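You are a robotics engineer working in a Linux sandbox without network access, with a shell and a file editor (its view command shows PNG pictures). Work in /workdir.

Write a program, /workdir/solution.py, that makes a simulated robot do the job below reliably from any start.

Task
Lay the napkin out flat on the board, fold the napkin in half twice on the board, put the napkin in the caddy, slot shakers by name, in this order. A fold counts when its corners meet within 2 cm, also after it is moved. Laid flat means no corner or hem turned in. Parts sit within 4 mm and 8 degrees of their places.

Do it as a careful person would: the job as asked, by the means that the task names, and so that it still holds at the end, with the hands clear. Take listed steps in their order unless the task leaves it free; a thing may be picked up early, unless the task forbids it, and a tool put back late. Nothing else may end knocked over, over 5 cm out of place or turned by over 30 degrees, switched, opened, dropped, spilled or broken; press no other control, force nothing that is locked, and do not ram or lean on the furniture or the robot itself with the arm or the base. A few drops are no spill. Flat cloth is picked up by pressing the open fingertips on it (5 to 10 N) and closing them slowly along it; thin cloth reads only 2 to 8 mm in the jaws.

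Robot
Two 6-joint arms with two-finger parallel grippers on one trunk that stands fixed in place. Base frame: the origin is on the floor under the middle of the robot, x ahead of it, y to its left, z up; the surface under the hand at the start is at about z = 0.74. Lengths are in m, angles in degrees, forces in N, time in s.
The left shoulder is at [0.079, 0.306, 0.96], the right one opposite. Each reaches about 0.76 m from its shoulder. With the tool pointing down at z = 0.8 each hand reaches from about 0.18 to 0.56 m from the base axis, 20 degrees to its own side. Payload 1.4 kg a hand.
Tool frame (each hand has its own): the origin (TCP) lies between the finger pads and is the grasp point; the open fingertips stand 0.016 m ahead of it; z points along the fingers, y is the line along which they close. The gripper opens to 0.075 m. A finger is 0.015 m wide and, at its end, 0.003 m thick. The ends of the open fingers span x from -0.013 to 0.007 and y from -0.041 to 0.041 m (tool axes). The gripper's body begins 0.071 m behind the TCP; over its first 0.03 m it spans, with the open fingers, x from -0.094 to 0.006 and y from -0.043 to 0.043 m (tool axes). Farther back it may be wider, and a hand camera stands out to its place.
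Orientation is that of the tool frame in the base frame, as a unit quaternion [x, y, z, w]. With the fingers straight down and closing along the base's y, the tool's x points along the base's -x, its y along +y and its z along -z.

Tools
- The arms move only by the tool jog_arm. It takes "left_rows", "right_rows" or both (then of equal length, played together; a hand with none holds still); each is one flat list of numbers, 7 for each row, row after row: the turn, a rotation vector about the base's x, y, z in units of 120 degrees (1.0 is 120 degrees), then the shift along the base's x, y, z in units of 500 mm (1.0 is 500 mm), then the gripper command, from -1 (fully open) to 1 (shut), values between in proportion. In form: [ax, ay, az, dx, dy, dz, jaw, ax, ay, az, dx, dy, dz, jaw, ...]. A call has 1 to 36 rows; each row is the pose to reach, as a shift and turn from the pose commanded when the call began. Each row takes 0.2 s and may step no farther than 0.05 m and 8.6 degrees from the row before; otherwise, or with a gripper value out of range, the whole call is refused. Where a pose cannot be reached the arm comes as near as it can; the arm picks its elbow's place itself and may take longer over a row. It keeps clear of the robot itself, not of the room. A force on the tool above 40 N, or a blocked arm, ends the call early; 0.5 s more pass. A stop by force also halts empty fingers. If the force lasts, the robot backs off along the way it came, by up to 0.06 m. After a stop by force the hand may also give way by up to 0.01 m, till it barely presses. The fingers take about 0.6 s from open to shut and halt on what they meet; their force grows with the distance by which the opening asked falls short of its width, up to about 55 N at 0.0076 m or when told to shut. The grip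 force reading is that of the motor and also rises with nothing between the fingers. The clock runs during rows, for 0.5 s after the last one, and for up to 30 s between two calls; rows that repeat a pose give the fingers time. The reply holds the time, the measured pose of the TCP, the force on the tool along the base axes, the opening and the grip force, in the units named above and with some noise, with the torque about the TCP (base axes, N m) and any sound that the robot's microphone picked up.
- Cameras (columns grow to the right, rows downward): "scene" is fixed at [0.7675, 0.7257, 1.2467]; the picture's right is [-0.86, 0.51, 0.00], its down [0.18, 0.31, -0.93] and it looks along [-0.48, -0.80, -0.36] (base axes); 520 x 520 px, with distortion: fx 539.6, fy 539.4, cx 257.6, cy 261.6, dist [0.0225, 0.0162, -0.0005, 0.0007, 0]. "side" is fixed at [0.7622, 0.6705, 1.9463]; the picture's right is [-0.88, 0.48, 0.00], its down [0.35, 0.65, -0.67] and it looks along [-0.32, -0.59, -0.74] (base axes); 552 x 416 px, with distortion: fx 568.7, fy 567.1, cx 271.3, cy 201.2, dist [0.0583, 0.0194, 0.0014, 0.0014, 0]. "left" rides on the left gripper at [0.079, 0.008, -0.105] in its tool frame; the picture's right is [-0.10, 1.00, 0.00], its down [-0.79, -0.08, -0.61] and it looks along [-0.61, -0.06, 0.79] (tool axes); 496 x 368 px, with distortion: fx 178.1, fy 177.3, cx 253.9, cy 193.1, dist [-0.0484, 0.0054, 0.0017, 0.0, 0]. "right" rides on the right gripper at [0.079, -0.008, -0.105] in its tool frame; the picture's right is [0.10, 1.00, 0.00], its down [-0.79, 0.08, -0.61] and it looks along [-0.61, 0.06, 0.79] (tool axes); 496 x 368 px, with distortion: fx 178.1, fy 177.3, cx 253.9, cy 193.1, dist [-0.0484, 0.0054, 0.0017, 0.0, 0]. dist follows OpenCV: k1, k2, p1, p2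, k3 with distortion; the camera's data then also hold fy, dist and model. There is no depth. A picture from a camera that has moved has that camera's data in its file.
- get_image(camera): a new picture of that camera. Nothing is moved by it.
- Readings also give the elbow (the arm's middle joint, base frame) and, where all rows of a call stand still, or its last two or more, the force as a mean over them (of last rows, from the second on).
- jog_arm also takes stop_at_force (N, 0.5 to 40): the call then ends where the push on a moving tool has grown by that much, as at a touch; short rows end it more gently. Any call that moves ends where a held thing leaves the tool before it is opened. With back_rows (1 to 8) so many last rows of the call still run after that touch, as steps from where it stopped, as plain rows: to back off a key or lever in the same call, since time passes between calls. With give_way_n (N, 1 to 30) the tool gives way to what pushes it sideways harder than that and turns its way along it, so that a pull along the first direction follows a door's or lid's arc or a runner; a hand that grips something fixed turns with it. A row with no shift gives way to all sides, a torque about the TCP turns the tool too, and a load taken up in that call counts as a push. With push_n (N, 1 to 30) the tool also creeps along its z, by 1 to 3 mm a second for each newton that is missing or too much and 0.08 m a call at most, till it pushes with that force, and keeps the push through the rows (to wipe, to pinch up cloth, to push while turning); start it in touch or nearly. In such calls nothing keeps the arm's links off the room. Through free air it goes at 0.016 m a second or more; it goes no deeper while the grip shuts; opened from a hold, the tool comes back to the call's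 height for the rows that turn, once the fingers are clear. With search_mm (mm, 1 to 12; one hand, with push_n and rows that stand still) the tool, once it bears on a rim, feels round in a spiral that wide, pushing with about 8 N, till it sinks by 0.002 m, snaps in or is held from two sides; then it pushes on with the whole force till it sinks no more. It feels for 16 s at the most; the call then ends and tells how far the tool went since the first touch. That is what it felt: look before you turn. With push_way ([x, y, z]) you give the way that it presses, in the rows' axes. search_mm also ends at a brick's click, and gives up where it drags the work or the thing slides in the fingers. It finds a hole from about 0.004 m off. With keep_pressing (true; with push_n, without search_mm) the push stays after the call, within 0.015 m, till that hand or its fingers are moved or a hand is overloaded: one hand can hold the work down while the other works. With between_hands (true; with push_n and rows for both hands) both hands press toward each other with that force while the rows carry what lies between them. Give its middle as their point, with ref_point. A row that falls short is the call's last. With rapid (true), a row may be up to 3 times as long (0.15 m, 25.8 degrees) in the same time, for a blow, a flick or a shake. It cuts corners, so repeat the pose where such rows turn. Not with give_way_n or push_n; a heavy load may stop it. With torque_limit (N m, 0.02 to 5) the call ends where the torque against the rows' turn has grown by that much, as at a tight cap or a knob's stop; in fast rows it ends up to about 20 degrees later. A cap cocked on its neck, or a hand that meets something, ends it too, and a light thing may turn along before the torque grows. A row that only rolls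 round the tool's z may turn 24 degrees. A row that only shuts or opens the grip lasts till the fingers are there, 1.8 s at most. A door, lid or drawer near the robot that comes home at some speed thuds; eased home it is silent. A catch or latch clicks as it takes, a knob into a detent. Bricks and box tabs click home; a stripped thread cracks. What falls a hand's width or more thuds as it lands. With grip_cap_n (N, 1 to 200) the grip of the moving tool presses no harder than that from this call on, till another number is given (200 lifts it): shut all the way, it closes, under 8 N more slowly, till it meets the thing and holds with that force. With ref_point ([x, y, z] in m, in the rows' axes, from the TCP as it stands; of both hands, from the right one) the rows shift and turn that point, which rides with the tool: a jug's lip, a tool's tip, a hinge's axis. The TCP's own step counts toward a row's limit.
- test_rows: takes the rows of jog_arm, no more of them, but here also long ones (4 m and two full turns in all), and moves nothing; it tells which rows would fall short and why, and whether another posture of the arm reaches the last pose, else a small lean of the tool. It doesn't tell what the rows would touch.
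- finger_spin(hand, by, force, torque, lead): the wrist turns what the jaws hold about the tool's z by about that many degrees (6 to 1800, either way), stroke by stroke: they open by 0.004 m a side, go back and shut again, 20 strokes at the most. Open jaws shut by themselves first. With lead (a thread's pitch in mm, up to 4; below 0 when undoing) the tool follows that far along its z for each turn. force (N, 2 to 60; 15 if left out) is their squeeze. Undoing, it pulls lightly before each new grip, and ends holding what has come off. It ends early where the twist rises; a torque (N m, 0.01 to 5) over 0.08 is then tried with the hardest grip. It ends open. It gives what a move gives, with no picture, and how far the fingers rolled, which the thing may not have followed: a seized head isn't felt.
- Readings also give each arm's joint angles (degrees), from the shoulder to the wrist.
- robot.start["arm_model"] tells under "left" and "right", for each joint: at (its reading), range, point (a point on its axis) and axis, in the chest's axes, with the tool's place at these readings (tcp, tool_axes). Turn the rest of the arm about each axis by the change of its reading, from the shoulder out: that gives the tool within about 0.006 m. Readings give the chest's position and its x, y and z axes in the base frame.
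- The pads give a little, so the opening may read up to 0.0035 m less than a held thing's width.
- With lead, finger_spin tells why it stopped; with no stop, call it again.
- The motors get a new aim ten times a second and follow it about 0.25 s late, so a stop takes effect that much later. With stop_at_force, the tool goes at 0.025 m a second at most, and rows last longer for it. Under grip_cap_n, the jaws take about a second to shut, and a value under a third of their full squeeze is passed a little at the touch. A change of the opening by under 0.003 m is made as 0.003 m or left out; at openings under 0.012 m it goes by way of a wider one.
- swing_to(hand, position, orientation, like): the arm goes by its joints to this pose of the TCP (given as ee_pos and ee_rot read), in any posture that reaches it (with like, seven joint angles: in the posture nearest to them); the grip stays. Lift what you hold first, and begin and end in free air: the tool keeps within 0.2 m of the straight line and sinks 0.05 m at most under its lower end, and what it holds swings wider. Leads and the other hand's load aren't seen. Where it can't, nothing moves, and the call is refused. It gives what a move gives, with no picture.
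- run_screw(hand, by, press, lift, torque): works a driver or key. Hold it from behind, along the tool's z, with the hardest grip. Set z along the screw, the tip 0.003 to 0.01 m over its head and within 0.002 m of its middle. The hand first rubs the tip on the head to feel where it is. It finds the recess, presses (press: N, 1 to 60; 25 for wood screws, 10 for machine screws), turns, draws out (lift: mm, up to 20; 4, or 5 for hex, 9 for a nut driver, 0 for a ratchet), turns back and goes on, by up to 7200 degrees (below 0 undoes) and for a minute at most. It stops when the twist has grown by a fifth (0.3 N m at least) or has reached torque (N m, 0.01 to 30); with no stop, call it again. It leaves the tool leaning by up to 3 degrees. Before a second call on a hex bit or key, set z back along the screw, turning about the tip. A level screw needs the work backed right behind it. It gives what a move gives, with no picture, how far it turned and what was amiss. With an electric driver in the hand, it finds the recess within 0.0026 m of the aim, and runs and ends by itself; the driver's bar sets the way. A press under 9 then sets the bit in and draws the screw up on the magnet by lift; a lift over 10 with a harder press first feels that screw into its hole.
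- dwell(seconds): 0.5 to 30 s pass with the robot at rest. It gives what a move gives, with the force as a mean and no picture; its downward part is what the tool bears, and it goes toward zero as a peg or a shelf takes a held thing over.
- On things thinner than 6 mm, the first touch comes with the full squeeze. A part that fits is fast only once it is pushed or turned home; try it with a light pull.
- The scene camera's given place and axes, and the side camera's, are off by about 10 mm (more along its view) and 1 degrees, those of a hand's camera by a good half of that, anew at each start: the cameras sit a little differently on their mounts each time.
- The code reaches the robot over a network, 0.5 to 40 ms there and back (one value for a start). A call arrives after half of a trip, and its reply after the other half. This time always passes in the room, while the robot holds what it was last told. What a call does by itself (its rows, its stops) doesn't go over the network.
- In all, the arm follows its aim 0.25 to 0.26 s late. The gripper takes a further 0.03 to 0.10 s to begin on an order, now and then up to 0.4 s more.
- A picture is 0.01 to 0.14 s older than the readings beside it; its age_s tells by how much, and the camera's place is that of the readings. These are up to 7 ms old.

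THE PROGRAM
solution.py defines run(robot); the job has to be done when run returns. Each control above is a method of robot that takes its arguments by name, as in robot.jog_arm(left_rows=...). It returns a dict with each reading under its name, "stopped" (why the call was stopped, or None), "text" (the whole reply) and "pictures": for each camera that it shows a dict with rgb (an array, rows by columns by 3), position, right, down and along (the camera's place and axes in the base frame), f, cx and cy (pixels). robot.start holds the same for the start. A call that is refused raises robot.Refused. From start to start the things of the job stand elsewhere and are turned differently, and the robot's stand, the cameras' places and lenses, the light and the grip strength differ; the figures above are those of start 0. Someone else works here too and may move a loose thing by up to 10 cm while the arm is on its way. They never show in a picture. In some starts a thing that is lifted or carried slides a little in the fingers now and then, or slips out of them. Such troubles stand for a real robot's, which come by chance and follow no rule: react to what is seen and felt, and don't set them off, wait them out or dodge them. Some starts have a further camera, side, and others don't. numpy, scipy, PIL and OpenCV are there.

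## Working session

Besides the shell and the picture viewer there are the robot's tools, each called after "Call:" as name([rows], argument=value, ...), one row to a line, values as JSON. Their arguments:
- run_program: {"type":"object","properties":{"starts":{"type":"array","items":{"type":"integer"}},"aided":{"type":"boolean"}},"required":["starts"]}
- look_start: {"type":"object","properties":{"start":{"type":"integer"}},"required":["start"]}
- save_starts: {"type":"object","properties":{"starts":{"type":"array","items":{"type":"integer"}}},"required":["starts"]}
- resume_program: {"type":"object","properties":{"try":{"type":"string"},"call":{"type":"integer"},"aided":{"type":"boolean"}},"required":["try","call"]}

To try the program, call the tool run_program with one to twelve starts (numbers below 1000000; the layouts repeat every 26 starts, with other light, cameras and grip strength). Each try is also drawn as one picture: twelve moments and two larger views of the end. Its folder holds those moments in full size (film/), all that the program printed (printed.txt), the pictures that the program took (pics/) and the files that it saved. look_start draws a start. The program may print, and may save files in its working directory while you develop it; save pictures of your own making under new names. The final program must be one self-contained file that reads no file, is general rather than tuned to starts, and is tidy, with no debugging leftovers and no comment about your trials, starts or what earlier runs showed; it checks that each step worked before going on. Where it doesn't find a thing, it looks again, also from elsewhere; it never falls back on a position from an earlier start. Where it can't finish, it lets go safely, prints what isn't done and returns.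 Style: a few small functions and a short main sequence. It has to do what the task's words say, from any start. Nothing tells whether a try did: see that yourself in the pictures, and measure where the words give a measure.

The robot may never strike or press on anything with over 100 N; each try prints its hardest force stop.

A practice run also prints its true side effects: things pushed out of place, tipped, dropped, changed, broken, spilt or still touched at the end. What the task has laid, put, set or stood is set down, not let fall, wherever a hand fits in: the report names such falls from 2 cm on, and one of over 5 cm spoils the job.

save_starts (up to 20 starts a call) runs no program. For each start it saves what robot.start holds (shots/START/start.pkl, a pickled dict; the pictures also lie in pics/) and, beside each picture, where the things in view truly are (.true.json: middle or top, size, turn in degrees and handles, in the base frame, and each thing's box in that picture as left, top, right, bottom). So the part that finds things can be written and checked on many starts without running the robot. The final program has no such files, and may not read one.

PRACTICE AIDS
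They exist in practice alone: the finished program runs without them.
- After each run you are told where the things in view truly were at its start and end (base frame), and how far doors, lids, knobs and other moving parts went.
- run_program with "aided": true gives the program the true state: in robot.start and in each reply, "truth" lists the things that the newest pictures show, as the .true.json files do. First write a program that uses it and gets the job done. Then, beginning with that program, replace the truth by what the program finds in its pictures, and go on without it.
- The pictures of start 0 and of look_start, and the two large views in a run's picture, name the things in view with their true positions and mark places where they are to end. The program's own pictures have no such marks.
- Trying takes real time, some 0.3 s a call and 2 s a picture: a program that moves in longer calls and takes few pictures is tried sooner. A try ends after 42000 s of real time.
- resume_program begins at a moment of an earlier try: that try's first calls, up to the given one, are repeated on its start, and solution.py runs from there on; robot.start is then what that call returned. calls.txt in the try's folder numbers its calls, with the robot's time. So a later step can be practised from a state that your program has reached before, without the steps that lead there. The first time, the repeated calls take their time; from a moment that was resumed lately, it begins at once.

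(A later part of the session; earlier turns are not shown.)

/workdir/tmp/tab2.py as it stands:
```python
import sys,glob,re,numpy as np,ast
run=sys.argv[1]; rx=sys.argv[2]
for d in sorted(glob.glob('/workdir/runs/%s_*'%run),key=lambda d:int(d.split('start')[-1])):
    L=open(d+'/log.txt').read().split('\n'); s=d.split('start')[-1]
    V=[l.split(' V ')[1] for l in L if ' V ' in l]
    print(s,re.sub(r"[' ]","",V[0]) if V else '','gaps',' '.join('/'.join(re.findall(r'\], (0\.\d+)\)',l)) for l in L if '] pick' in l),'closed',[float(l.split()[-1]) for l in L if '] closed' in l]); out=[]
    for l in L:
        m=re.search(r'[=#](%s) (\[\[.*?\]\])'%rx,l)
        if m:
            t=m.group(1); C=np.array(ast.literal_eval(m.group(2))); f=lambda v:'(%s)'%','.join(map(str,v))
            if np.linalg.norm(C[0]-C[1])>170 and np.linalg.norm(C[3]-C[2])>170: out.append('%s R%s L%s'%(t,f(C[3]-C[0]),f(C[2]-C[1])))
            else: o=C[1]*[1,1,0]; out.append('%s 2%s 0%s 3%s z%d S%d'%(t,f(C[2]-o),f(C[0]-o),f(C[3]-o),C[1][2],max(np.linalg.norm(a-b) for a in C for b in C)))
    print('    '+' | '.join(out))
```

```bash
cd /workdir; for s in 2446 2524 2550 2576; do echo "== $s"; grep -vE "checkpoint" runs/108_start$s/log.txt | sed -n '/=strip/,/=square/p' | cut -c1-260; done; cat tmp/rep.py
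```

```text
== 2446
[100 143s] =strip [[-135, -154, 1], [-122, 161, 1], [-128, 150, 1], [-128, -152, 13]] pairs [[-7, -2, -12], [6, 11, 0]] spread 315 open 0.5 top 14
[111 163s] rock [[-29, -18, 3], [8, 8, 8]]
[111 163s] pick True [('l', 't0', [0, -1], 0.0022)]
[112 163s] #heldA [[-130, -156, 11], [-132, 145, 1], [-141, 129, 1], [-115, -142, 20]] tips [[-122, -147, 8], [-238, -596, 206]] [0.0022, 0.0451]
[115 169s] @fold2 z[10  1  1 20] open 0.49 err [145  20  11 138] A0.42 [126 288 148 332] b[0 2 0 4]
[115 169s] E moved [-4.  3.  0.]
[129 185s] rock [[13, 14, -9, -10, 3], [7, 8, 8, 8, 8]]
[129 185s] pick True [('r', 't12', [6, -1], 0.0018)]
[130 185s] #heldE [[-129, -155, 9], [-131, 140, 1], [-141, 124, 1], [-121, -139, 20]] tips [[-118, -146, 8], [-1, -134, 5]] [0.0024, 0.0018]
[132 191s] #top2 [[-190, 23, 328], [-169, 8, 45], [-154, 11, 54], [-175, 14, 344]] tips [[-183, 10, 328], [-170, -105, 325]] [0.0022, 0.0018]
[134 196s] #laid2 [[-7, 27, 119], [-107, -19, 1], [-82, -3, 8], [8, 17, 134]] tips [[1, 12, 121], [12, -105, 123]] [0.0022, 0.0018]
[136 196s] @fold2 z[119   1   8 134] open 0.27 err [ 57   6 150 199] A0.28 [170 145 225 158] b[ 6  7  0 35]
[136 196s] below [[-103.0, -23.0], [-85.0, -167.0]] wished [-100.  -54.]
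[139 199s] @fold2 z[67  1  8 77] open 0.25 err [105   4 146 186] A0.25 [150 145 167 159] b[ 4  6  7 15]
[139 199s] below [[-103.0, -22.0], [-84.0, -166.0]] wished [-99. -53.]
[142 202s] #placed2 [[-104, -17, 17], [-106, -19, 1], [-82, -3, 8], [-84, -25, 28]] tips [[-96, -30, 14], [-67, -140, 14]] [0.0022, 0.0018]
[149 212s] @square z[12  1  9 31] open 0.25 err [124   3 133 206] A0.26 [148 147 153 169] b[7 7 2 4]
[150 212s] =square [[-105, -16, 12], [-104, -17, 1], [-80, -2, 9], [-97, -33, 31]] pairs [[-1, 1, 11], [17, 31, -22]] spread 41 open 0.25 top 31
== 2524
[96 139s] =strip [[-141, -147, 1], [-139, 152, 1], [-137, 146, 9], [-132, -152, 1]] pairs [[-9, 5, 0], [-2, 6, -8]] spread 304 open 0.47 top 16
[113 165s] rock [[-31, 18, -33, 17, -35, 18, -37], [8, 8, 10, 8, 10, 9, 11]]
[113 165s] pick True [('l', 't0', [2, -1], 0.003)]
[114 165s] #heldA [[-138, -147, 0], [-142, 143, 1], [-142, 135, 9], [-133, -142, 8]] tips [[-128, -138, 6], [-240, -595, 206]] [0.003, 0.045]
[117 170s] @fold2 z[2 1 9 7] open 0.44 err [160  40  28 120] A0.40 [120 259 135 338] b[ -5   0 -76   7]
[117 170s] E moved [-18.   0.   0.]
[128 184s] rock [[13, 4], [6, 7]]
[128 184s] pick True [('r', 't7', [7, -3], 0.0027)]
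[129 184s] #heldE [[-140, -145, 2], [-141, 143, 1], [-140, 135, 9], [-137, -139, 7]] tips [[-129, -135, 7], [-30, -137, 8]] [0.003, 0.0027]
[131 189s] #top2 [[-189, 8, 325], [-186, -25, 88], [-196, 8, 102], [-186, 7, 328]] tips [[-181, -2, 330], [-173, -91, 324]] [0.003, 0.0018]
[133 195s] #laid2 [[-7, 10, 116], [-82, 50, 1], [-63, 73, 1], [-4, 9, 120]] tips [[0, -1, 122], [13, -93, 119]] [0.003, 0.0018]
[135 195s] @fold2 z[116   1   1 120] open 0.24 err [271  35 122 308] A0.30 [327 156 313  43] b[14  0  1  8]
[135 195s] below [[-78.0, 24.0], [-86.0, -84.0]] wished [-100.  -53.]
[138 197s] @fold2 z[62  1  1 64] open 0.25 err [121   6 120 177] A0.25 [132 158 168 145] b[ 2 11  3 12]
[138 197s] below [[-61.0, 67.0], [-85.0, -90.0]] wished [-99. -53.]
[143 202s] #placed2 [[-63, 65, 12], [-82, 51, 1], [-63, 73, 1], [-59, 63, 15]] tips [[-56, 56, 15], [-63, -68, 15]] [0.003, 0.0018]
[150 212s] @square z[1 1 1 6] open 0.26 err [140   3 140 212] A0.26 [140 164 164 166] b[ 1 14  4  4]
[151 212s] =square [[-68, 58, 1], [-83, 50, 1], [-63, 72, 1], [-74, 45, 6]] pairs [[-5, -14, 0], [-9, 5, -5]] spread 30 open 0.26 top 25
== 2550
[100 145s] =strip [[-82, -189, 1], [-135, 125, 1], [-123, 121, 2], [-93, -178, 2]] pairs [[11, -11, -1], [-12, 4, -1]] spread 318 open 0.45 top 22
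[109 157s] left hand out of reach, approached as far as the arm can row 1 (row 1: the arm can't take that pose from this posture; short by 0.0 m and 1.0 degrees)
[110 157s] left hand out of reach, approached as far as the arm can row 1 (row 1: the arm can't take that pose from this posture; short by 0.0 m and 1.0 degrees)
[111 158s] left hand out of reach, approached as far as the arm can row 1 (row 1: the arm can't take that pose from this posture; short by 0.0 m and 1.0 degrees)
[114 169s] rock [[-30, -9, -13, -13, -19, -17, -28], [8, 5, 6, 7, 9, 7, 8]]
[114 169s] pick True [('l', 't3', [-10, 7], 0.0029)]
[115 169s] #heldA [[-83, -188, 1], [-139, 113, 1], [-141, 101, 1], [-81, -185, 9]] tips [[-82, -172, -6], [-238, -596, 207]] [0.0029, 0.0452]
[118 175s] @fold2 z[ 1  1  1 11] open 0.44 err [124  78   0 140] A0.41 [ 47 320 139 326] b[-42 -63   3   5]
[118 175s] E moved [ 4. -5.  0.]
[133 194s] rock [[15, 12, -21, 8, 6, 8, -16], [6, 8, 7, 6, 10, 10, 10]]
[133 194s] pick True [('r', 't24', [9, -2], 0.0017)]
[134 194s] #heldE [[-65, -191, 4], [-146, 82, 1], [-149, 67, 1], [-68, -185, 13]] tips [[-59, -180, 11], [50, -150, 6]] [0.0026, 0.0017]
[135 196s] left hand out of reach, approached as far as the arm can row 8 (row 8: the arm would meet the other arm; short by 0.008 m and 0.0 degrees)
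[136 196s] #top2 [[-95, -158, 130], [-144, 72, 1], [-155, 50, 1], [-98, -152, 140]] tips [[-87, -143, 137], [16, -110, 135]] [0.0026, 0.0017]
[136 196s] stop out of reach
[137 198s] left hand out of reach, approached as far as the arm can row 1 (row 1: the arm would meet the other arm; short by 0.016 m and 7.0 degrees)
[137 198s] right hand out of reach, approached as far as the arm can row 1 (row 1: the arm would meet the other arm; short by 0.007 m and 3.0 degrees)
[138 198s] #laid2 [[-95, -158, 134], [-143, 71, 1], [-155, 51, 1], [-98, -152, 144]] tips [[-87, -144, 140], [8, -108, 139]] [0.0026, 0.0017]
[138 198s] stop out of reach
[140 198s] @fold2 z[134   1   1 144] open 0.35 err [248   3  59 215] A0.38 [245 167 207 134] b[ 15   3  -9 -66]
[140 198s] below [[-140.0, 71.0], [-111.0, -94.0]] wished [-101.  -54.]
[141 199s] left hand out of reach, approached as far as the arm can row 1 (row 1: the arm would meet the other arm; short by 0.011 m and 4.0 degrees)
[143 199s] @fold2 z[134   1   1 144] open 0.35 err [263  36  48 226] A0.39 [231 189 219 136] b[ 15 -12   0 -21]
[143 199s] below [[-111.0, 85.0], [-108.0, -104.0]] wished [-101.  -54.]
[144 200s] left hand out of reach, approached as far as the arm can row 1 (row 1: the arm would meet the other arm; short by 0.011 m and 4.0 degrees)
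[145 201s] STOPPED stopped in row 1 (left hand): the arm was blocked (arm near the other arm); the commanded pose is now the measured one
[145 201s] left hand out of reach, approached as far as the arm can row 1 (row 1: the arm would meet the other arm; short by 0.012 m and 4.0 degrees)
[145 201s] right hand out of reach, approached as far as the arm can row 1 (row 1: the arm would meet the other arm; short by 0.007 m and 4.0 degrees)
[146 201s] #placed2 [[-96, -155, 134], [-141, 66, 1], [-154, 44, 1], [-99, -149, 143]] tips [[-88, -143, 140], [3, -106, 139]] [0.0026, 0.0017]
[154 213s] @square z[ 6  1  1 17] open 0.35 err [131   2   8 122] A0.34 [151 207 121 243] b[ 2 14 -6  0]
[155 213s] =square [[-103, -154, 6], [-141, 67, 1], [-155, 44, 1], [-96, -148, 17]] pairs [[-7, -6, -11], [14, 23, 0]] spread 224 open 0.35 top 31
== 2576
[102 146s] =strip [[-99, -144, 1], [-124, 165, 1], [-137, 159, 17], [-109, -137, 5]] pairs [[10, -7, -4], [13, 6, -16]] spread 310 open 0.43 top 26
[116 170s] rock [[-30, -16, 17, -32, 19, -35, 15], [7, 7, 8, 10, 8, 10, 9]]
[116 170s] pick True [('l', 't0', [-2, 0], 0.0073)]
[117 170s] #heldA [[-102, -138, 1], [-126, 151, 1], [-145, 145, 14], [-97, -133, 5]] tips [[-97, -130, 6], [-239, -592, 206]] [0.0073, 0.0447]
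[124 184s] @strip z[ 1  1 15  2] open 0.43 err [118   7   4  84] A0.42 [142 294  90 318] b[ 0  0  2 -4]
[125 184s] =again [[-101, -146, 1], [-126, 151, 1], [-145, 145, 15], [-97, -141, 2]] pairs [[-4, -5, -1], [19, 6, -14]] spread 297 open 0.43 top 26
[142 211s] rock [[-30, -27, -16, 18, 11, -40, -8], [6, 7, 6, 8, 9, 11, 9]]
[142 211s] pick True [('l', 't0', [1, -2], 0.0032)]
[143 211s] #heldA [[-100, -142, 2], [-128, 142, 1], [-147, 134, 14], [-95, -137, 5]] tips [[-90, -132, 5], [-237, -594, 208]] [0.0032, 0.0447]
[146 216s] Traceback (most recent call last):
  File "solution.py", line 1408, in run
    try: experiment(SPY[0])
         ~~~~~~~~~~^^^^^^^^
  File "solution.py", line 1657, in experiment
    TAG[0] = "fold2"; opened = fold_again(rig, n, V); TAG[0] = "square"; n = see_napkin(rig); result(rig, "square")
                               ~~~~~~~~~~^^^^^^^^^^^
  File "solution.py", line 1571, in fold_again
    seen = napkin_on_board(rig, [rig.look(far_hand)]); E = seen.farthest(-direction(yaw + 45 * s)); log("E moved", ((E - corners[far_hand]) * 1000).round())
                                                           ^^^^^^^^^^^^^
AttributeError: 'NoneType' object has no attribute 'farthest'

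import sys,glob,cv2,numpy as np,re
# usage: rep.py run 'logregex' 'pat,pat' width rows_per_start(last n pictures) [starts]
run,rx,pats,w=sys.argv[1],sys.argv[2],sys.argv[3],int(sys.argv[4]); per=int(sys.argv[5]) if len(sys.argv)>5 else 1
ds=sorted((d for r in run.split(',') for d in glob.glob('/workdir/runs/%s_*'%r)),key=lambda d:(d.split('/')[-1][:3],int(d.split('start')[-1])))
if len(sys.argv)>6: ds=[d for d in ds if d.split('start')[-1] in sys.argv[6].split(',')]
rows=[]
for d in ds:
    s=d.split('start')[-1]
    if rx:
        for l in open(d+'/log.txt'):
            if re.search(rx,l): print(s,re.sub(r', ',',',l.rstrip().split('] ',1)[-1])[:210])
    ims=[]
    for p in pats.split(',') if pats else []:
        fs=sorted(glob.glob(d+'/s[0-9]*_'+p+'.png')); im=cv2.imread(fs[-1]) if fs else np.zeros((w,w,3),np.uint8)
        im=cv2.resize(im,(w,w),interpolation=cv2.INTER_AREA); cv2.putText(im,s+' '+p,(3,12),0,0.42,(0,255,255),1); ims.append(im)
    if ims: rows.append(np.hstack(ims))
if rows:
    while len(rows)%per: rows.append(rows[0]*0)
    cv2.imwrite('/workdir/tmp/m.png',np.vstack([np.hstack(rows[i:i+per]) for i in range(0,len(rows),per)]))
```

```bash
cd /workdir; python3 tmp/rep.py 108 '' 'strip,pheldE,ptop2,plaid2,pplaced2,square' 280 1 2040,2067,2446,2524,2472; python3 tmp/tab2.py 107 'strip|square' | cut -c1-200;  python3 tmp/tab2.py 108 'strip|square' | cut -c1-200
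```

```text
1957 {carry:open,yaw:20} gaps 0.0016/0.0016 0.003 0.0 0.0028 0.0 0.0026 0.0 closed []
    strip R(-1,13,1) L(4,-1,1) | square R(-6,16,0) L(-8,13,0)
1988 {carry:open} gaps 0.0015/0.0019 0.0023 0.0023 closed []
    strip R(0,14,0) L(3,4,0) | square 2(-97,-125,1) 0(-214,22,-16) 3(-64,-169,17) z10 S245
1989 {carry:open} gaps 0.0016/0.002 0.0025 0.0019 0.0034 closed []
    strip R(-2,5,5) L(1,-22,0) | square 2(3,-7,9) 0(-28,18,4) 3(3,-32,6) z23 S58
2014 {carry:open,hang:1} gaps 0.0017/0.0017 0.0026 0.0024 closed []
    strip R(7,2,1) L(-3,-16,0) | square 2(0,-14,10) 0(-16,-9,1) 3(40,-46,11) z16 S67
2015 {yaw:90} gaps 0.0016/0.0019 0.0024 0.0019 closed []
    strip R(-27,19,4) L(2,18,0) | square 2(1,3,7) 0(-13,10,1) 3(-48,-49,6) z3 S71
2041 {carry:open,P:(0.024,0.075)} gaps 0.0014/0.0022 0.0025 0.0011 closed []
    strip R(-9,43,0) L(65,2,0) | square 2(-60,-72,1) 0(-116,-14,1) 3(8,-151,12) z7 S185
2290 {} gaps 0.0014/0.0022 0.0022 0.0025 0.0018 closed []
    strip R(-4,8,0) L(2,-4,1) | square 2(21,32,5) 0(21,21,9) 3(21,15,19) z1 S38
2316 {carry:open,hang:1} gaps 0.0015/0.0019 0.0025 0.0019 0.0065 closed []
    strip R(7,6,7) L(-1,-5,0) | square 2(30,7,1) 0(8,-14,3) 3(17,-8,21) z1 S30
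2342 {yaw:90,carry:open} gaps 0.0017/0.0019 0.0022 0.002 0.0061 closed []
    strip R(6,2,8) L(-4,-7,3) | square 2(-28,17,5) 0(-11,12,1) 3(5,13,28) z1 S40
2368 {yaw:45,carry:open,hang:1,P:(0.024,0.075)} gaps 0.0015/0.0019 0.0027 0.0015 closed []
    strip R(-6,-2,8) L(-6,-12,0) | square 2(-4,79,10) 0(8,78,15) 3(5,84,23) z1 S86
2394 {lean:22,d:0.027} gaps 0.0019/0.0019 0.0063 0.0022 closed []
    strip R(24,1,12) L(-8,-16,0) | square 2(87,248,7) 0(167,97,11) 3(60,232,1) z-17 S263
2420 {hang:1} gaps 0.0018/0.0086 0.0023 0.0018 0.0034 closed []
    strip R(-6,10,2) L(1,2,0) | square 2(19,24,1) 0(19,24,14) 3(23,28,23) z1 S42
2040 [g] gaps 0.0016/0.0019 0.0019 0.0021 closed []
    strip R(-30,25,0) L(-5,15,0) | square 2(-11,-26,3) 0(-8,21,2) 3(73,-19,2) z17 S90
2066 [g,steps] gaps 0.0017/0.002 0.0022 0.0022 closed []
    strip R(6,2,1) L(-11,-18,0) | square 2(10,-24,3) 0(-29,-2,1) 3(23,-60,17) z14 S79
2067 [g] gaps 0.0017/0.0021 0.0027 0.0 0.0025 0.0021 closed []
    strip R(4,2,1) L(-7,-10,0) | square 2(-15,-12,6) 0(-24,28,1) 3(26,-9,4) z21 S62
2092 [g] gaps 0.0017/0.0018 0.0022 0.0 0.0022 0.002 closed []
    strip R(0,16,0) L(0,1,0) | square 2(-5,-8,1) 0(-29,74,1) 3(80,21,1) z6 S121
2093 [g,steps] gaps  closed []
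    
2119 [g] gaps 0.0/0.0021 0.0018/0.0015 0.0024 0.0 0.0027 0.0018 closed []
    strip R(5,23,1) L(26,-1,1) | square 2(-44,-2,1) 0(-60,20,1) 3(49,-13,6) z1 S113
2446 [g] gaps 0.0018/0.0018 0.0022 0.0018 closed []
    strip R(7,2,12) L(-6,-11,0) | square 2(24,15,9) 0(-1,1,12) 3(7,-16,31) z1 S41
2472 [g] gaps 0.0017/0.0017 0.0024 0.0031 closed []
    strip R(11,-1,11) L(-14,-23,10) | square 2(27,25,1) 0(0,2,2) 3(-1,-12,14) z1 S48
2498 [g] gaps 0.0019/0.0021 0.0034 0.0025 closed []
    strip R(-1,9,1) L(3,-2,5) | square 2(28,15,1) 0(6,2,3) 3(8,-11,11) z1 S34
2524 [g,steps] gaps 0.0015/0.0021 0.003 0.0027 closed []
    strip R(9,-5,0) L(2,-6,8) | square 2(20,22,1) 0(15,8,1) 3(9,-5,6) z1 S29
2550 [g,steps] gaps 0.0017/0.0017 0.0029 0.0017 closed []
    strip R(-11,11,1) L(12,-4,1) | square R(7,6,11) L(-14,-23,0)
2576 [g] gaps 0.0015/0.002 0.0073 0.0032 closed []
    strip R(-10,7,4) L(-13,-6,16)
```

View /workdir/tmp/m.png

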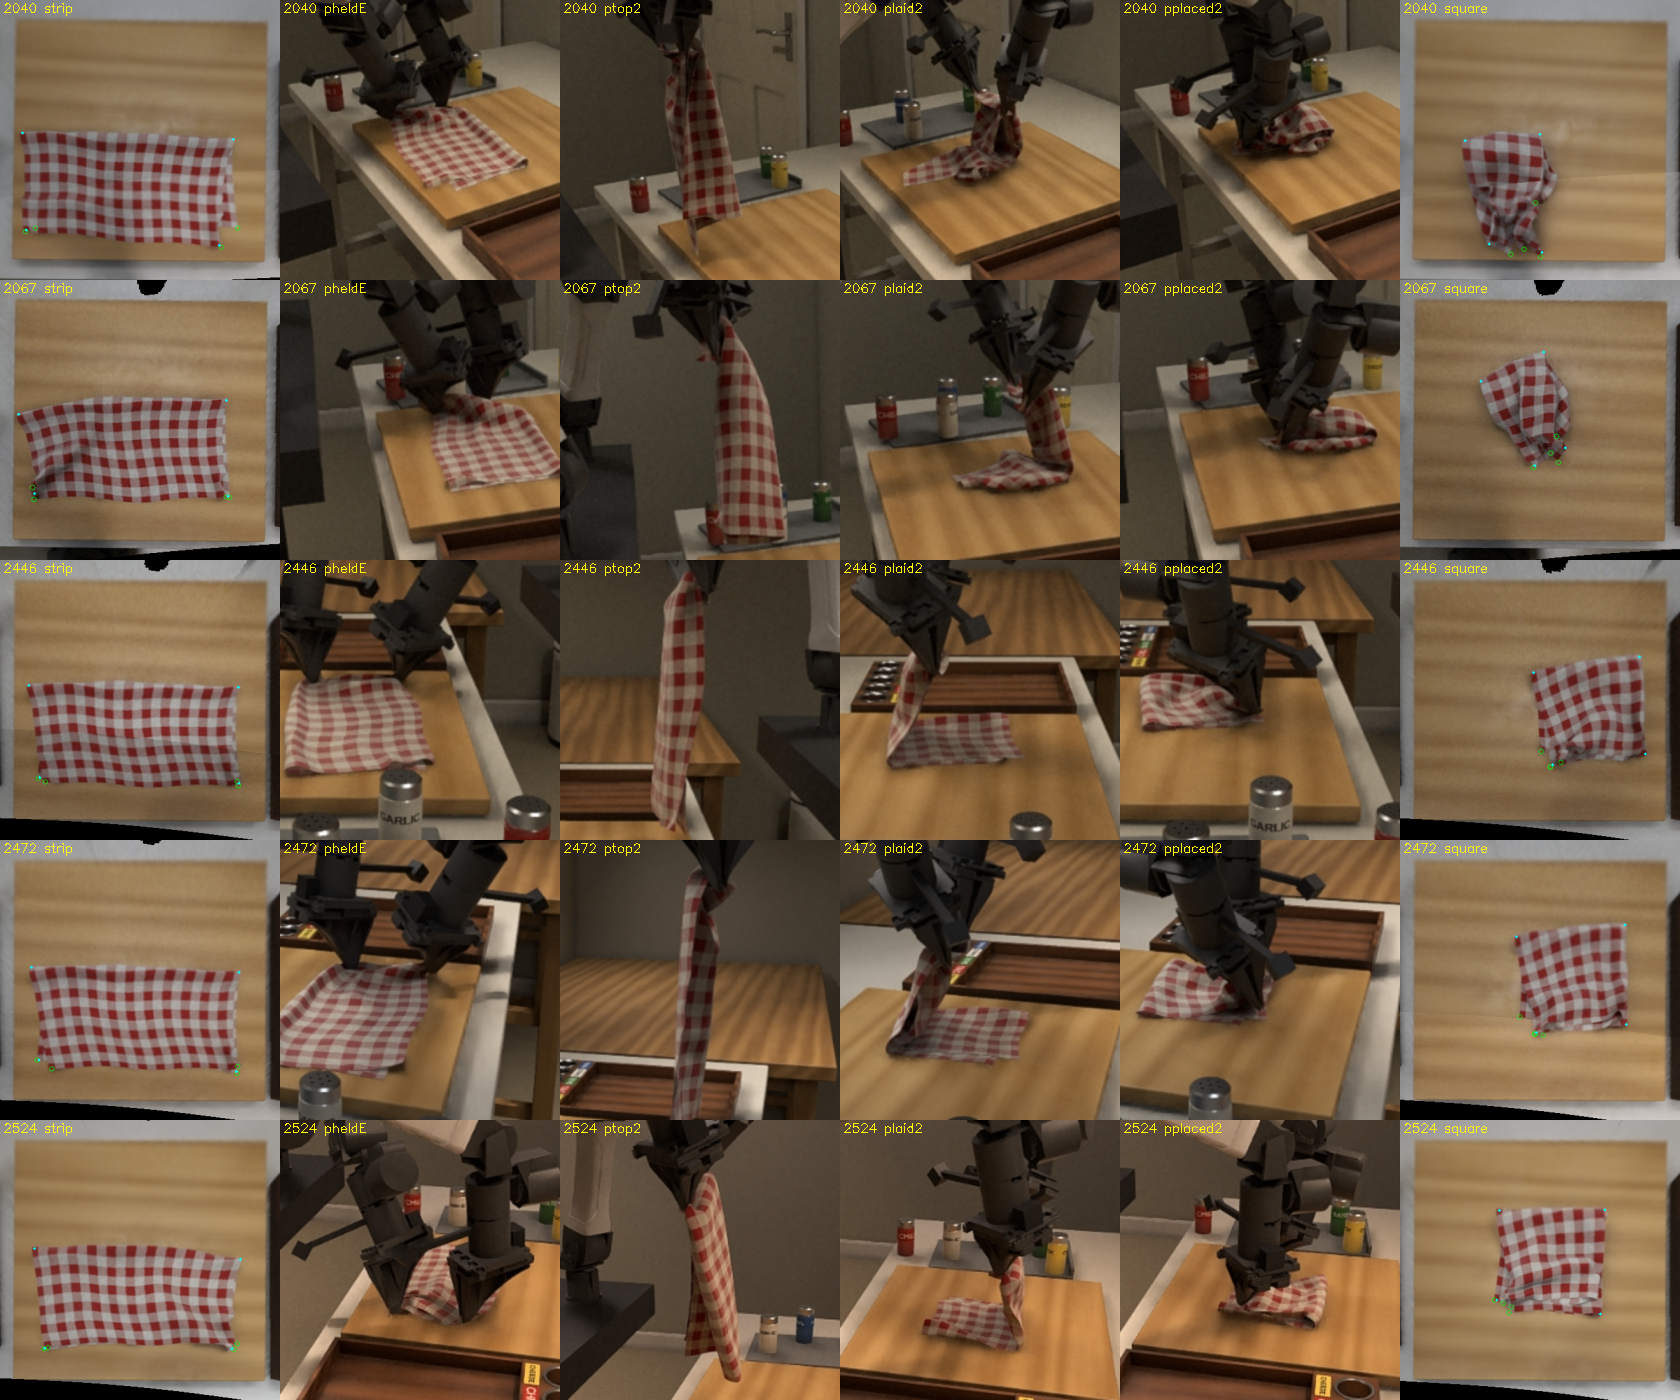

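```bash
cd /workdir; python3 tmp/rep.py 108,107 '#top2' 'ptop2' 420 4 2040,2067,2066,2092,2446,2524,2472,2498,2290,2316,2420,1989
```

```text
1989 #top2 [[-183,63,59],[-176,10,320],[-181,21,309],[-171,-4,66]] tips [[-155,114,325],[-168,22,328]] [0.0019,0.0025]
2290 #top2 [[-225,-4,305],[-243,13,51],[-172,26,51],[-218,1,324]] tips [[-218,-12,311],[-208,-132,307]] [0.0022,0.0022]
2316 #top2 [[-219,-4,309],[-181,10,44],[-180,10,46],[-216,0,320]] tips [[-215,-9,314],[-207,-134,316]] [0.0025,0.0019]
2420 #top2 [[-226,5,307],[-208,28,51],[-191,33,47],[-220,5,317]] tips [[-216,-10,311],[-208,-136,308]] [0.0023,0.0018]
2040 #top2 [[-193,-15,23],[-185,-10,333],[-194,-23,332],[-206,2,85]] tips [[-175,107,327],[-181,-1,336]] [0.0021,0.0021]
2066 #top2 [[-213,53,59],[-180,-3,342],[-186,-4,322],[-209,35,81]] tips [[-170,98,326],[-180,3,336]] [0.0022,0.0022]
2067 #top2 [[-137,65,77],[-172,0,333],[-186,-6,323],[-166,29,96]] tips [[-158,88,326],[-164,15,336]] [0.0021,0.0025]
2092 #top2 [[-166,-45,38],[-185,-10,338],[-188,-14,332],[-139,-38,93]] tips [[-172,99,328],[-179,4,334]] [0.002,0.0022]
2446 #top2 [[-190,23,328],[-169,8,45],[-154,11,54],[-175,14,344]] tips [[-183,10,328],[-170,-105,325]] [0.0022,0.0018]
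2472 #top2 [[-189,11,330],[-149,27,69],[-139,44,83],[-176,11,354]] tips [[-182,3,335],[-169,-99,332]] [0.002,0.0031]
2498 #top2 [[-187,9,325],[-208,2,74],[-162,39,72],[-179,4,332]] tips [[-180,2,334],[-169,-97,331]] [0.0032,0.0023]
2524 #top2 [[-189,8,325],[-186,-25,88],[-196,8,102],[-186,7,328]] tips [[-181,-2,330],[-173,-91,324]] [0.003,0.0018]
```

View /workdir/tmp/m.png

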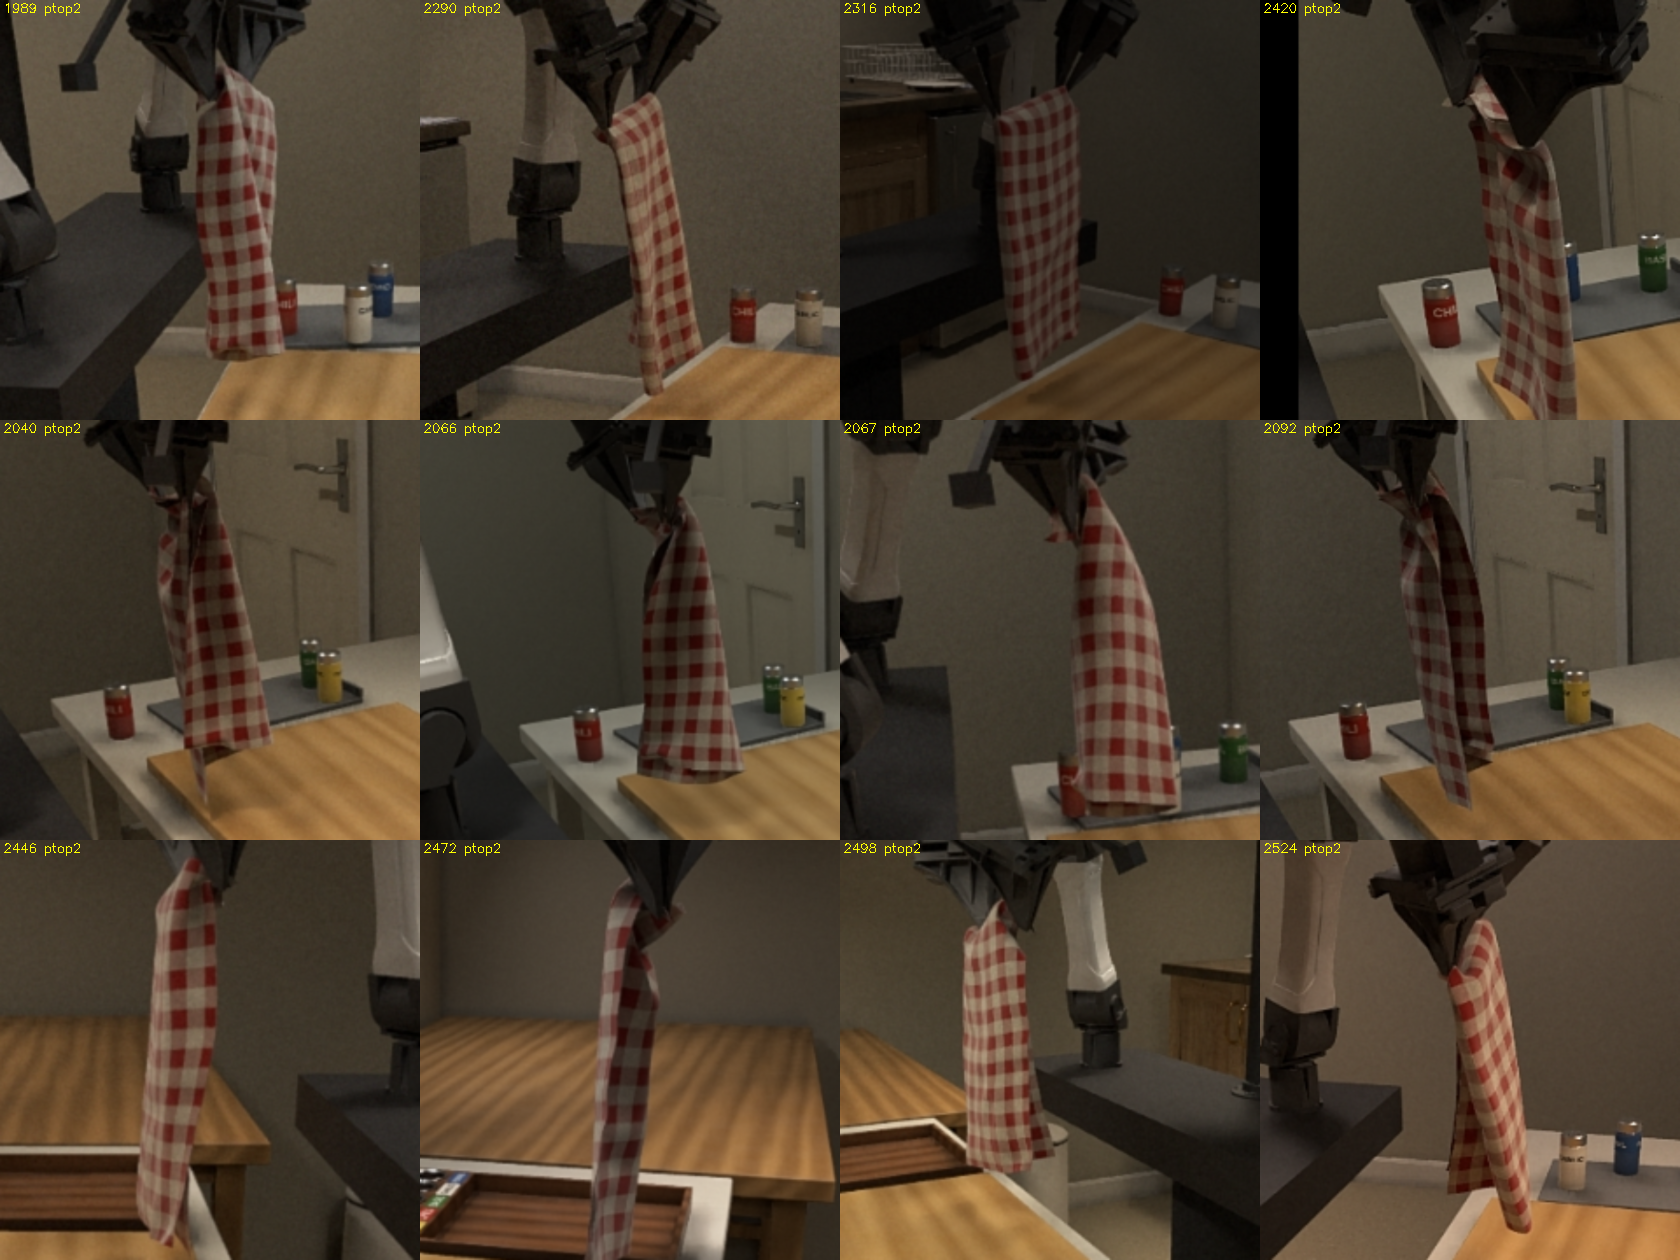

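```bash
cd /workdir; for s in 2316 2342 2420; do echo "== $s"; grep -vE "checkpoint" runs/107_start$s/log.txt | sed -n '/=square/,$p' | cut -c1-220; done; for s in 2498 2524; do echo "== $s"; grep -vE "checkpoint" runs/108_start$s/log.txt | sed -n '/=square/,$p' | cut -c1-200; done; python3 tmp/rep.py 107 '' 'square,pheldC,phung,pcarried,caddy' 330 1 2316,2342,2420
```

```text
== 2316
[135 195s] =square [[-129, -14, 3], [-137, 0, 1], [-107, 7, 1], [-120, -8, 21]] pairs [[8, -14, 2], [13, 15, -20]] spread 30 open 0.26 top 32
[135 195s] carry open right 137 -43
[144 218s] pick True [('r', 't0', [-3, 0], 0.0065)]
[145 218s] #heldC [[-123, -11, 21], [-133, -8, 10], [-124, -12, 1], [-119, -24, 39]] tips [[-236, 431, 211], [-124, -15, 1]] [0.0, 0.0065]
[147 224s] #hung [[26, -448, 253], [9, -435, -15], [93, -364, 13], [22, -461, 274]] tips [[-236, 431, 211], [39, -454, 239]] [0.0, 0.0065]
[149 229s] #carried [[-135, -278, 21], [-25, -382, -13], [71, -338, 12], [-130, -292, 41]] tips [[-236, 431, 211], [-130, -283, 3]] [0.0, 0.0062]
[155 235s] =caddy [[-149, -277, -15], [-25, -382, -13], [71, -338, 13], [-150, -277, -2]] pairs [[1, 0, -13], [-96, -44, -26]] spread 229 open 0.31 top 27
== 2342
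[131 192s] =square [[-115, -114, 1], [-104, -126, 1], [-132, -109, 5], [-99, -113, 28]] pairs [[17, -5, -4], [-5, -13, -27]] spread 40 open 0.26 top 28
[131 192s] carry open right -138 42
[140 207s] pick True [('r', 't0', [4, 0], 0.0061)]
[141 207s] #heldC [[-121, -104, 0], [-116, -109, 0], [-113, -113, 17], [-109, -98, 33]] tips [[-238, 431, 213], [-110, -96, 3]] [0.0, 0.0061]
[143 214s] #carried [[-141, -426, -15], [-127, -415, -16], [-137, -435, 1], [-134, -416, 21]] tips [[-238, 431, 213], [-127, -421, -8]] [0.0, 0.0034]
[149 225s] =caddy [[-136, -434, -13], [-120, -421, -16], [-136, -437, 7], [-122, -427, 22]] pairs [[-16, -13, 3], [-14, -10, -15]] spread 38 open 0.23 top 22
== 2420
[132 199s] =square [[-119, 21, 14], [-138, -3, 1], [-119, 21, 1], [-115, 25, 23]] pairs [[-4, -4, -9], [-19, -24, 0]] spread 42 open 0.26 top 30
[132 199s] carry closed right -54 36
[138 210s] pick True [('r', 't13', [14, 2], 0.0034)]
[139 210s] #heldC [[-115, 14, 12], [-134, -10, 3], [-118, 14, 1], [-112, 18, 19]] tips [[-243, 429, 208], [4, -126, 10]] [0.0, 0.0034]
[141 215s] #hung [[-244, -264, 33], [-235, -276, 29], [-213, -277, 17], [-242, -252, 28]] tips [[-243, 430, 208], [-175, -254, 228]] [0.0, 0.0023]
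[143 220s] #carried [[-166, -324, -8], [-177, -345, -6], [-170, -327, -11], [-162, -312, -10]] tips [[-243, 430, 209], [5, -428, 3]] [0.0, 0.0023]
[149 227s] =caddy [[-167, -323, -10], [-179, -344, -7], [-171, -326, -11], [-163, -311, -12]] pairs [[-4, -12, 2], [-8, -18, 4]] spread 36 open 0.25 top 12
== 2498
[151 212s] =square [[-72, 25, 3], [-78, 23, 1], [-50, 38, 1], [-70, 12, 11]] pairs [[6, 2, 2], [20, 26, -10]] spread 34 open 0.25 top 33
[151 212s] G [('notch', 0.025, 0.025, 0.01), ('pull', 0.018, 0.03)]
[151 212s] corner [-77.  38.   0.] 135
[161 229s] #gnotch [[-59, 37, 13], [-66, 31, 11], [-56, 30, 2], [-62, 21, 19]] tips [[-56, 12, 29], [-240, -594, 206]] [0.0601, 0.0441]
[171 240s] #gpull [[-77, 57, 4], [-90, 50, 1], [-70, 57, 1], [-93, 38, 4]] tips [[-81, 36, 12], [-240, -595, 207]] [0.0, 0.0441]
[176 245s] @tidy0 z[4 1 1 3] open 0.25 err [139   3 135 217] A0.26 [157 145 160 165] b[6 3 3 7]
[177 245s] =tidy [[-76, 57, 4], [-90, 50, 1], [-70, 57, 1], [-92, 38, 3]] pairs [[-6, 0, 3], [2, 12, -2]] spread 29 open 0.25 top 33
[177 245s] G [('tap', 0, 0.035, 0.02, 0.0), ('tap', 1, 0.025, 0.02, 0.0), ('tap', 0, 0.018, 0.01, 0.0), ('pull', 0.018, 0.03)]
[177 245s] corner [-89.  58.   0.] 131
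[186 257s] #gtap [[-54, 57, 4], [-70, 50, 1], [-51, 56, 1], [-71, 38, 3]] tips [[-70, 21, 36], [-240, -594, 209]] [0.0, 0.0441]
[195 269s] #gtap [[-59, 40, 7], [-75, 32, 2], [-58, 37, 1], [-74, 22, 4]] tips [[-47, 36, 34], [-239, -594, 209]] [0.0, 0.0441]
[203 281s] #gtap [[-49, 40, 8], [-66, 32, 4], [-49, 38, 1], [-63, 21, 7]] tips [[-62, 16, 34], [-239, -594, 208]] [0.0, 0.0441]
[213 293s] #gpull [[-75, 64, 3], [-89, 54, 1], [-72, 60, 1], [-93, 47, 1]] tips [[-78, 52, 12], [-240, -594, 208]] [0.0, 0.0441]
[218 297s] @tidy1 z[4 2 1 1] open 0.26 err [142   2 141 216] A0.25 [157 146 159 163] b[3 0 2 6]
[219 297s] =tidy [[-74, 64, 4], [-89, 54, 2], [-72, 60, 1], [-92, 47, 1]] pairs [[-2, 4, 3], [3, 7, 1]] spread 24 open 0.26 top 33
== 2524
[151 212s] =square [[-68, 58, 1], [-83, 50, 1], [-63, 72, 1], [-74, 45, 6]] pairs [[-5, -14, 0], [-9, 5, -5]] spread 30 open 0.26 top 25
[151 212s] G [('tap', 0, 0.035, 0.03, 0.03), ('tap', 1, 0.025, 0.03, 0.03), ('tap', 0, 0.018, 0.01, 0.03), ('pull', 0.018, 0.03)]
[151 212s] corner [-81.  71.   0.] 134
[160 223s] #gtap [[-34, 58, 1], [-47, 50, 1], [-28, 72, 1], [-42, 46, 10]] tips [[-45, 33, 34], [-239, -594, 207]] [0.03, 0.0438]
[168 235s] #gtap [[-40, 38, 1], [-55, 26, 1], [-33, 47, 1], [-50, 17, 13]] tips [[-29, 38, 31], [-240, -593, 207]] [0.03, 0.0438]
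[178 248s] #gtap [[-29, 39, 1], [-45, 26, 1], [-24, 49, 1], [-39, 17, 16]] tips [[-43, 23, 35], [-240, -594, 208]] [0.03, 0.0438]
[188 258s] #gpull [[-43, 58, 2], [-61, 43, 1], [-42, 66, 1], [-63, 37, 9]] tips [[-63, 55, 11], [-240, -594, 208]] [0.0, 0.0438]
[193 262s] @tidy0 z[2 1 1 9] open 0.26 err [143   2 136 216] A0.27 [142 165 164 167] b[ 0 11  4  2]
[194 262s] =tidy [[-43, 58, 2], [-61, 43, 1], [-42, 66, 1], [-63, 37, 9]] pairs [[-1, -8, 1], [2, 6, -8]] spread 36 open 0.26 top 25
[194 262s] G [('notch', 0.02, 0.02, 0.005), ('pull', 0.018, 0.03)]
[194 262s] corner [-58.  67.   0.] 128
[208 283s] #gnotch [[-37, 59, 6], [-49, 51, 3], [-39, 66, 1], [-53, 46, 12]] tips [[-43, 51, 31], [-240, -594, 209]] [0.0603, 0.0438]
[216 293s] #gpull [[-49, 82, 2], [-65, 72, 1], [-52, 88, 1], [-72, 70, 2]] tips [[-70, 72, 9], [-240, -594, 208]] [0.0, 0.0438]
[221 298s] @tidy1 z[2 1 1 4] open 0.26 err [141   3 142 215] A0.26 [144 160 159 168] b[1 4 3 7]
[222 298s] =tidy [[-49, 82, 2], [-64, 72, 1], [-51, 88, 1], [-72, 69, 4]] pairs [[2, -6, 1], [8, 3, -3]] spread 27 open 0.26 top 25
```

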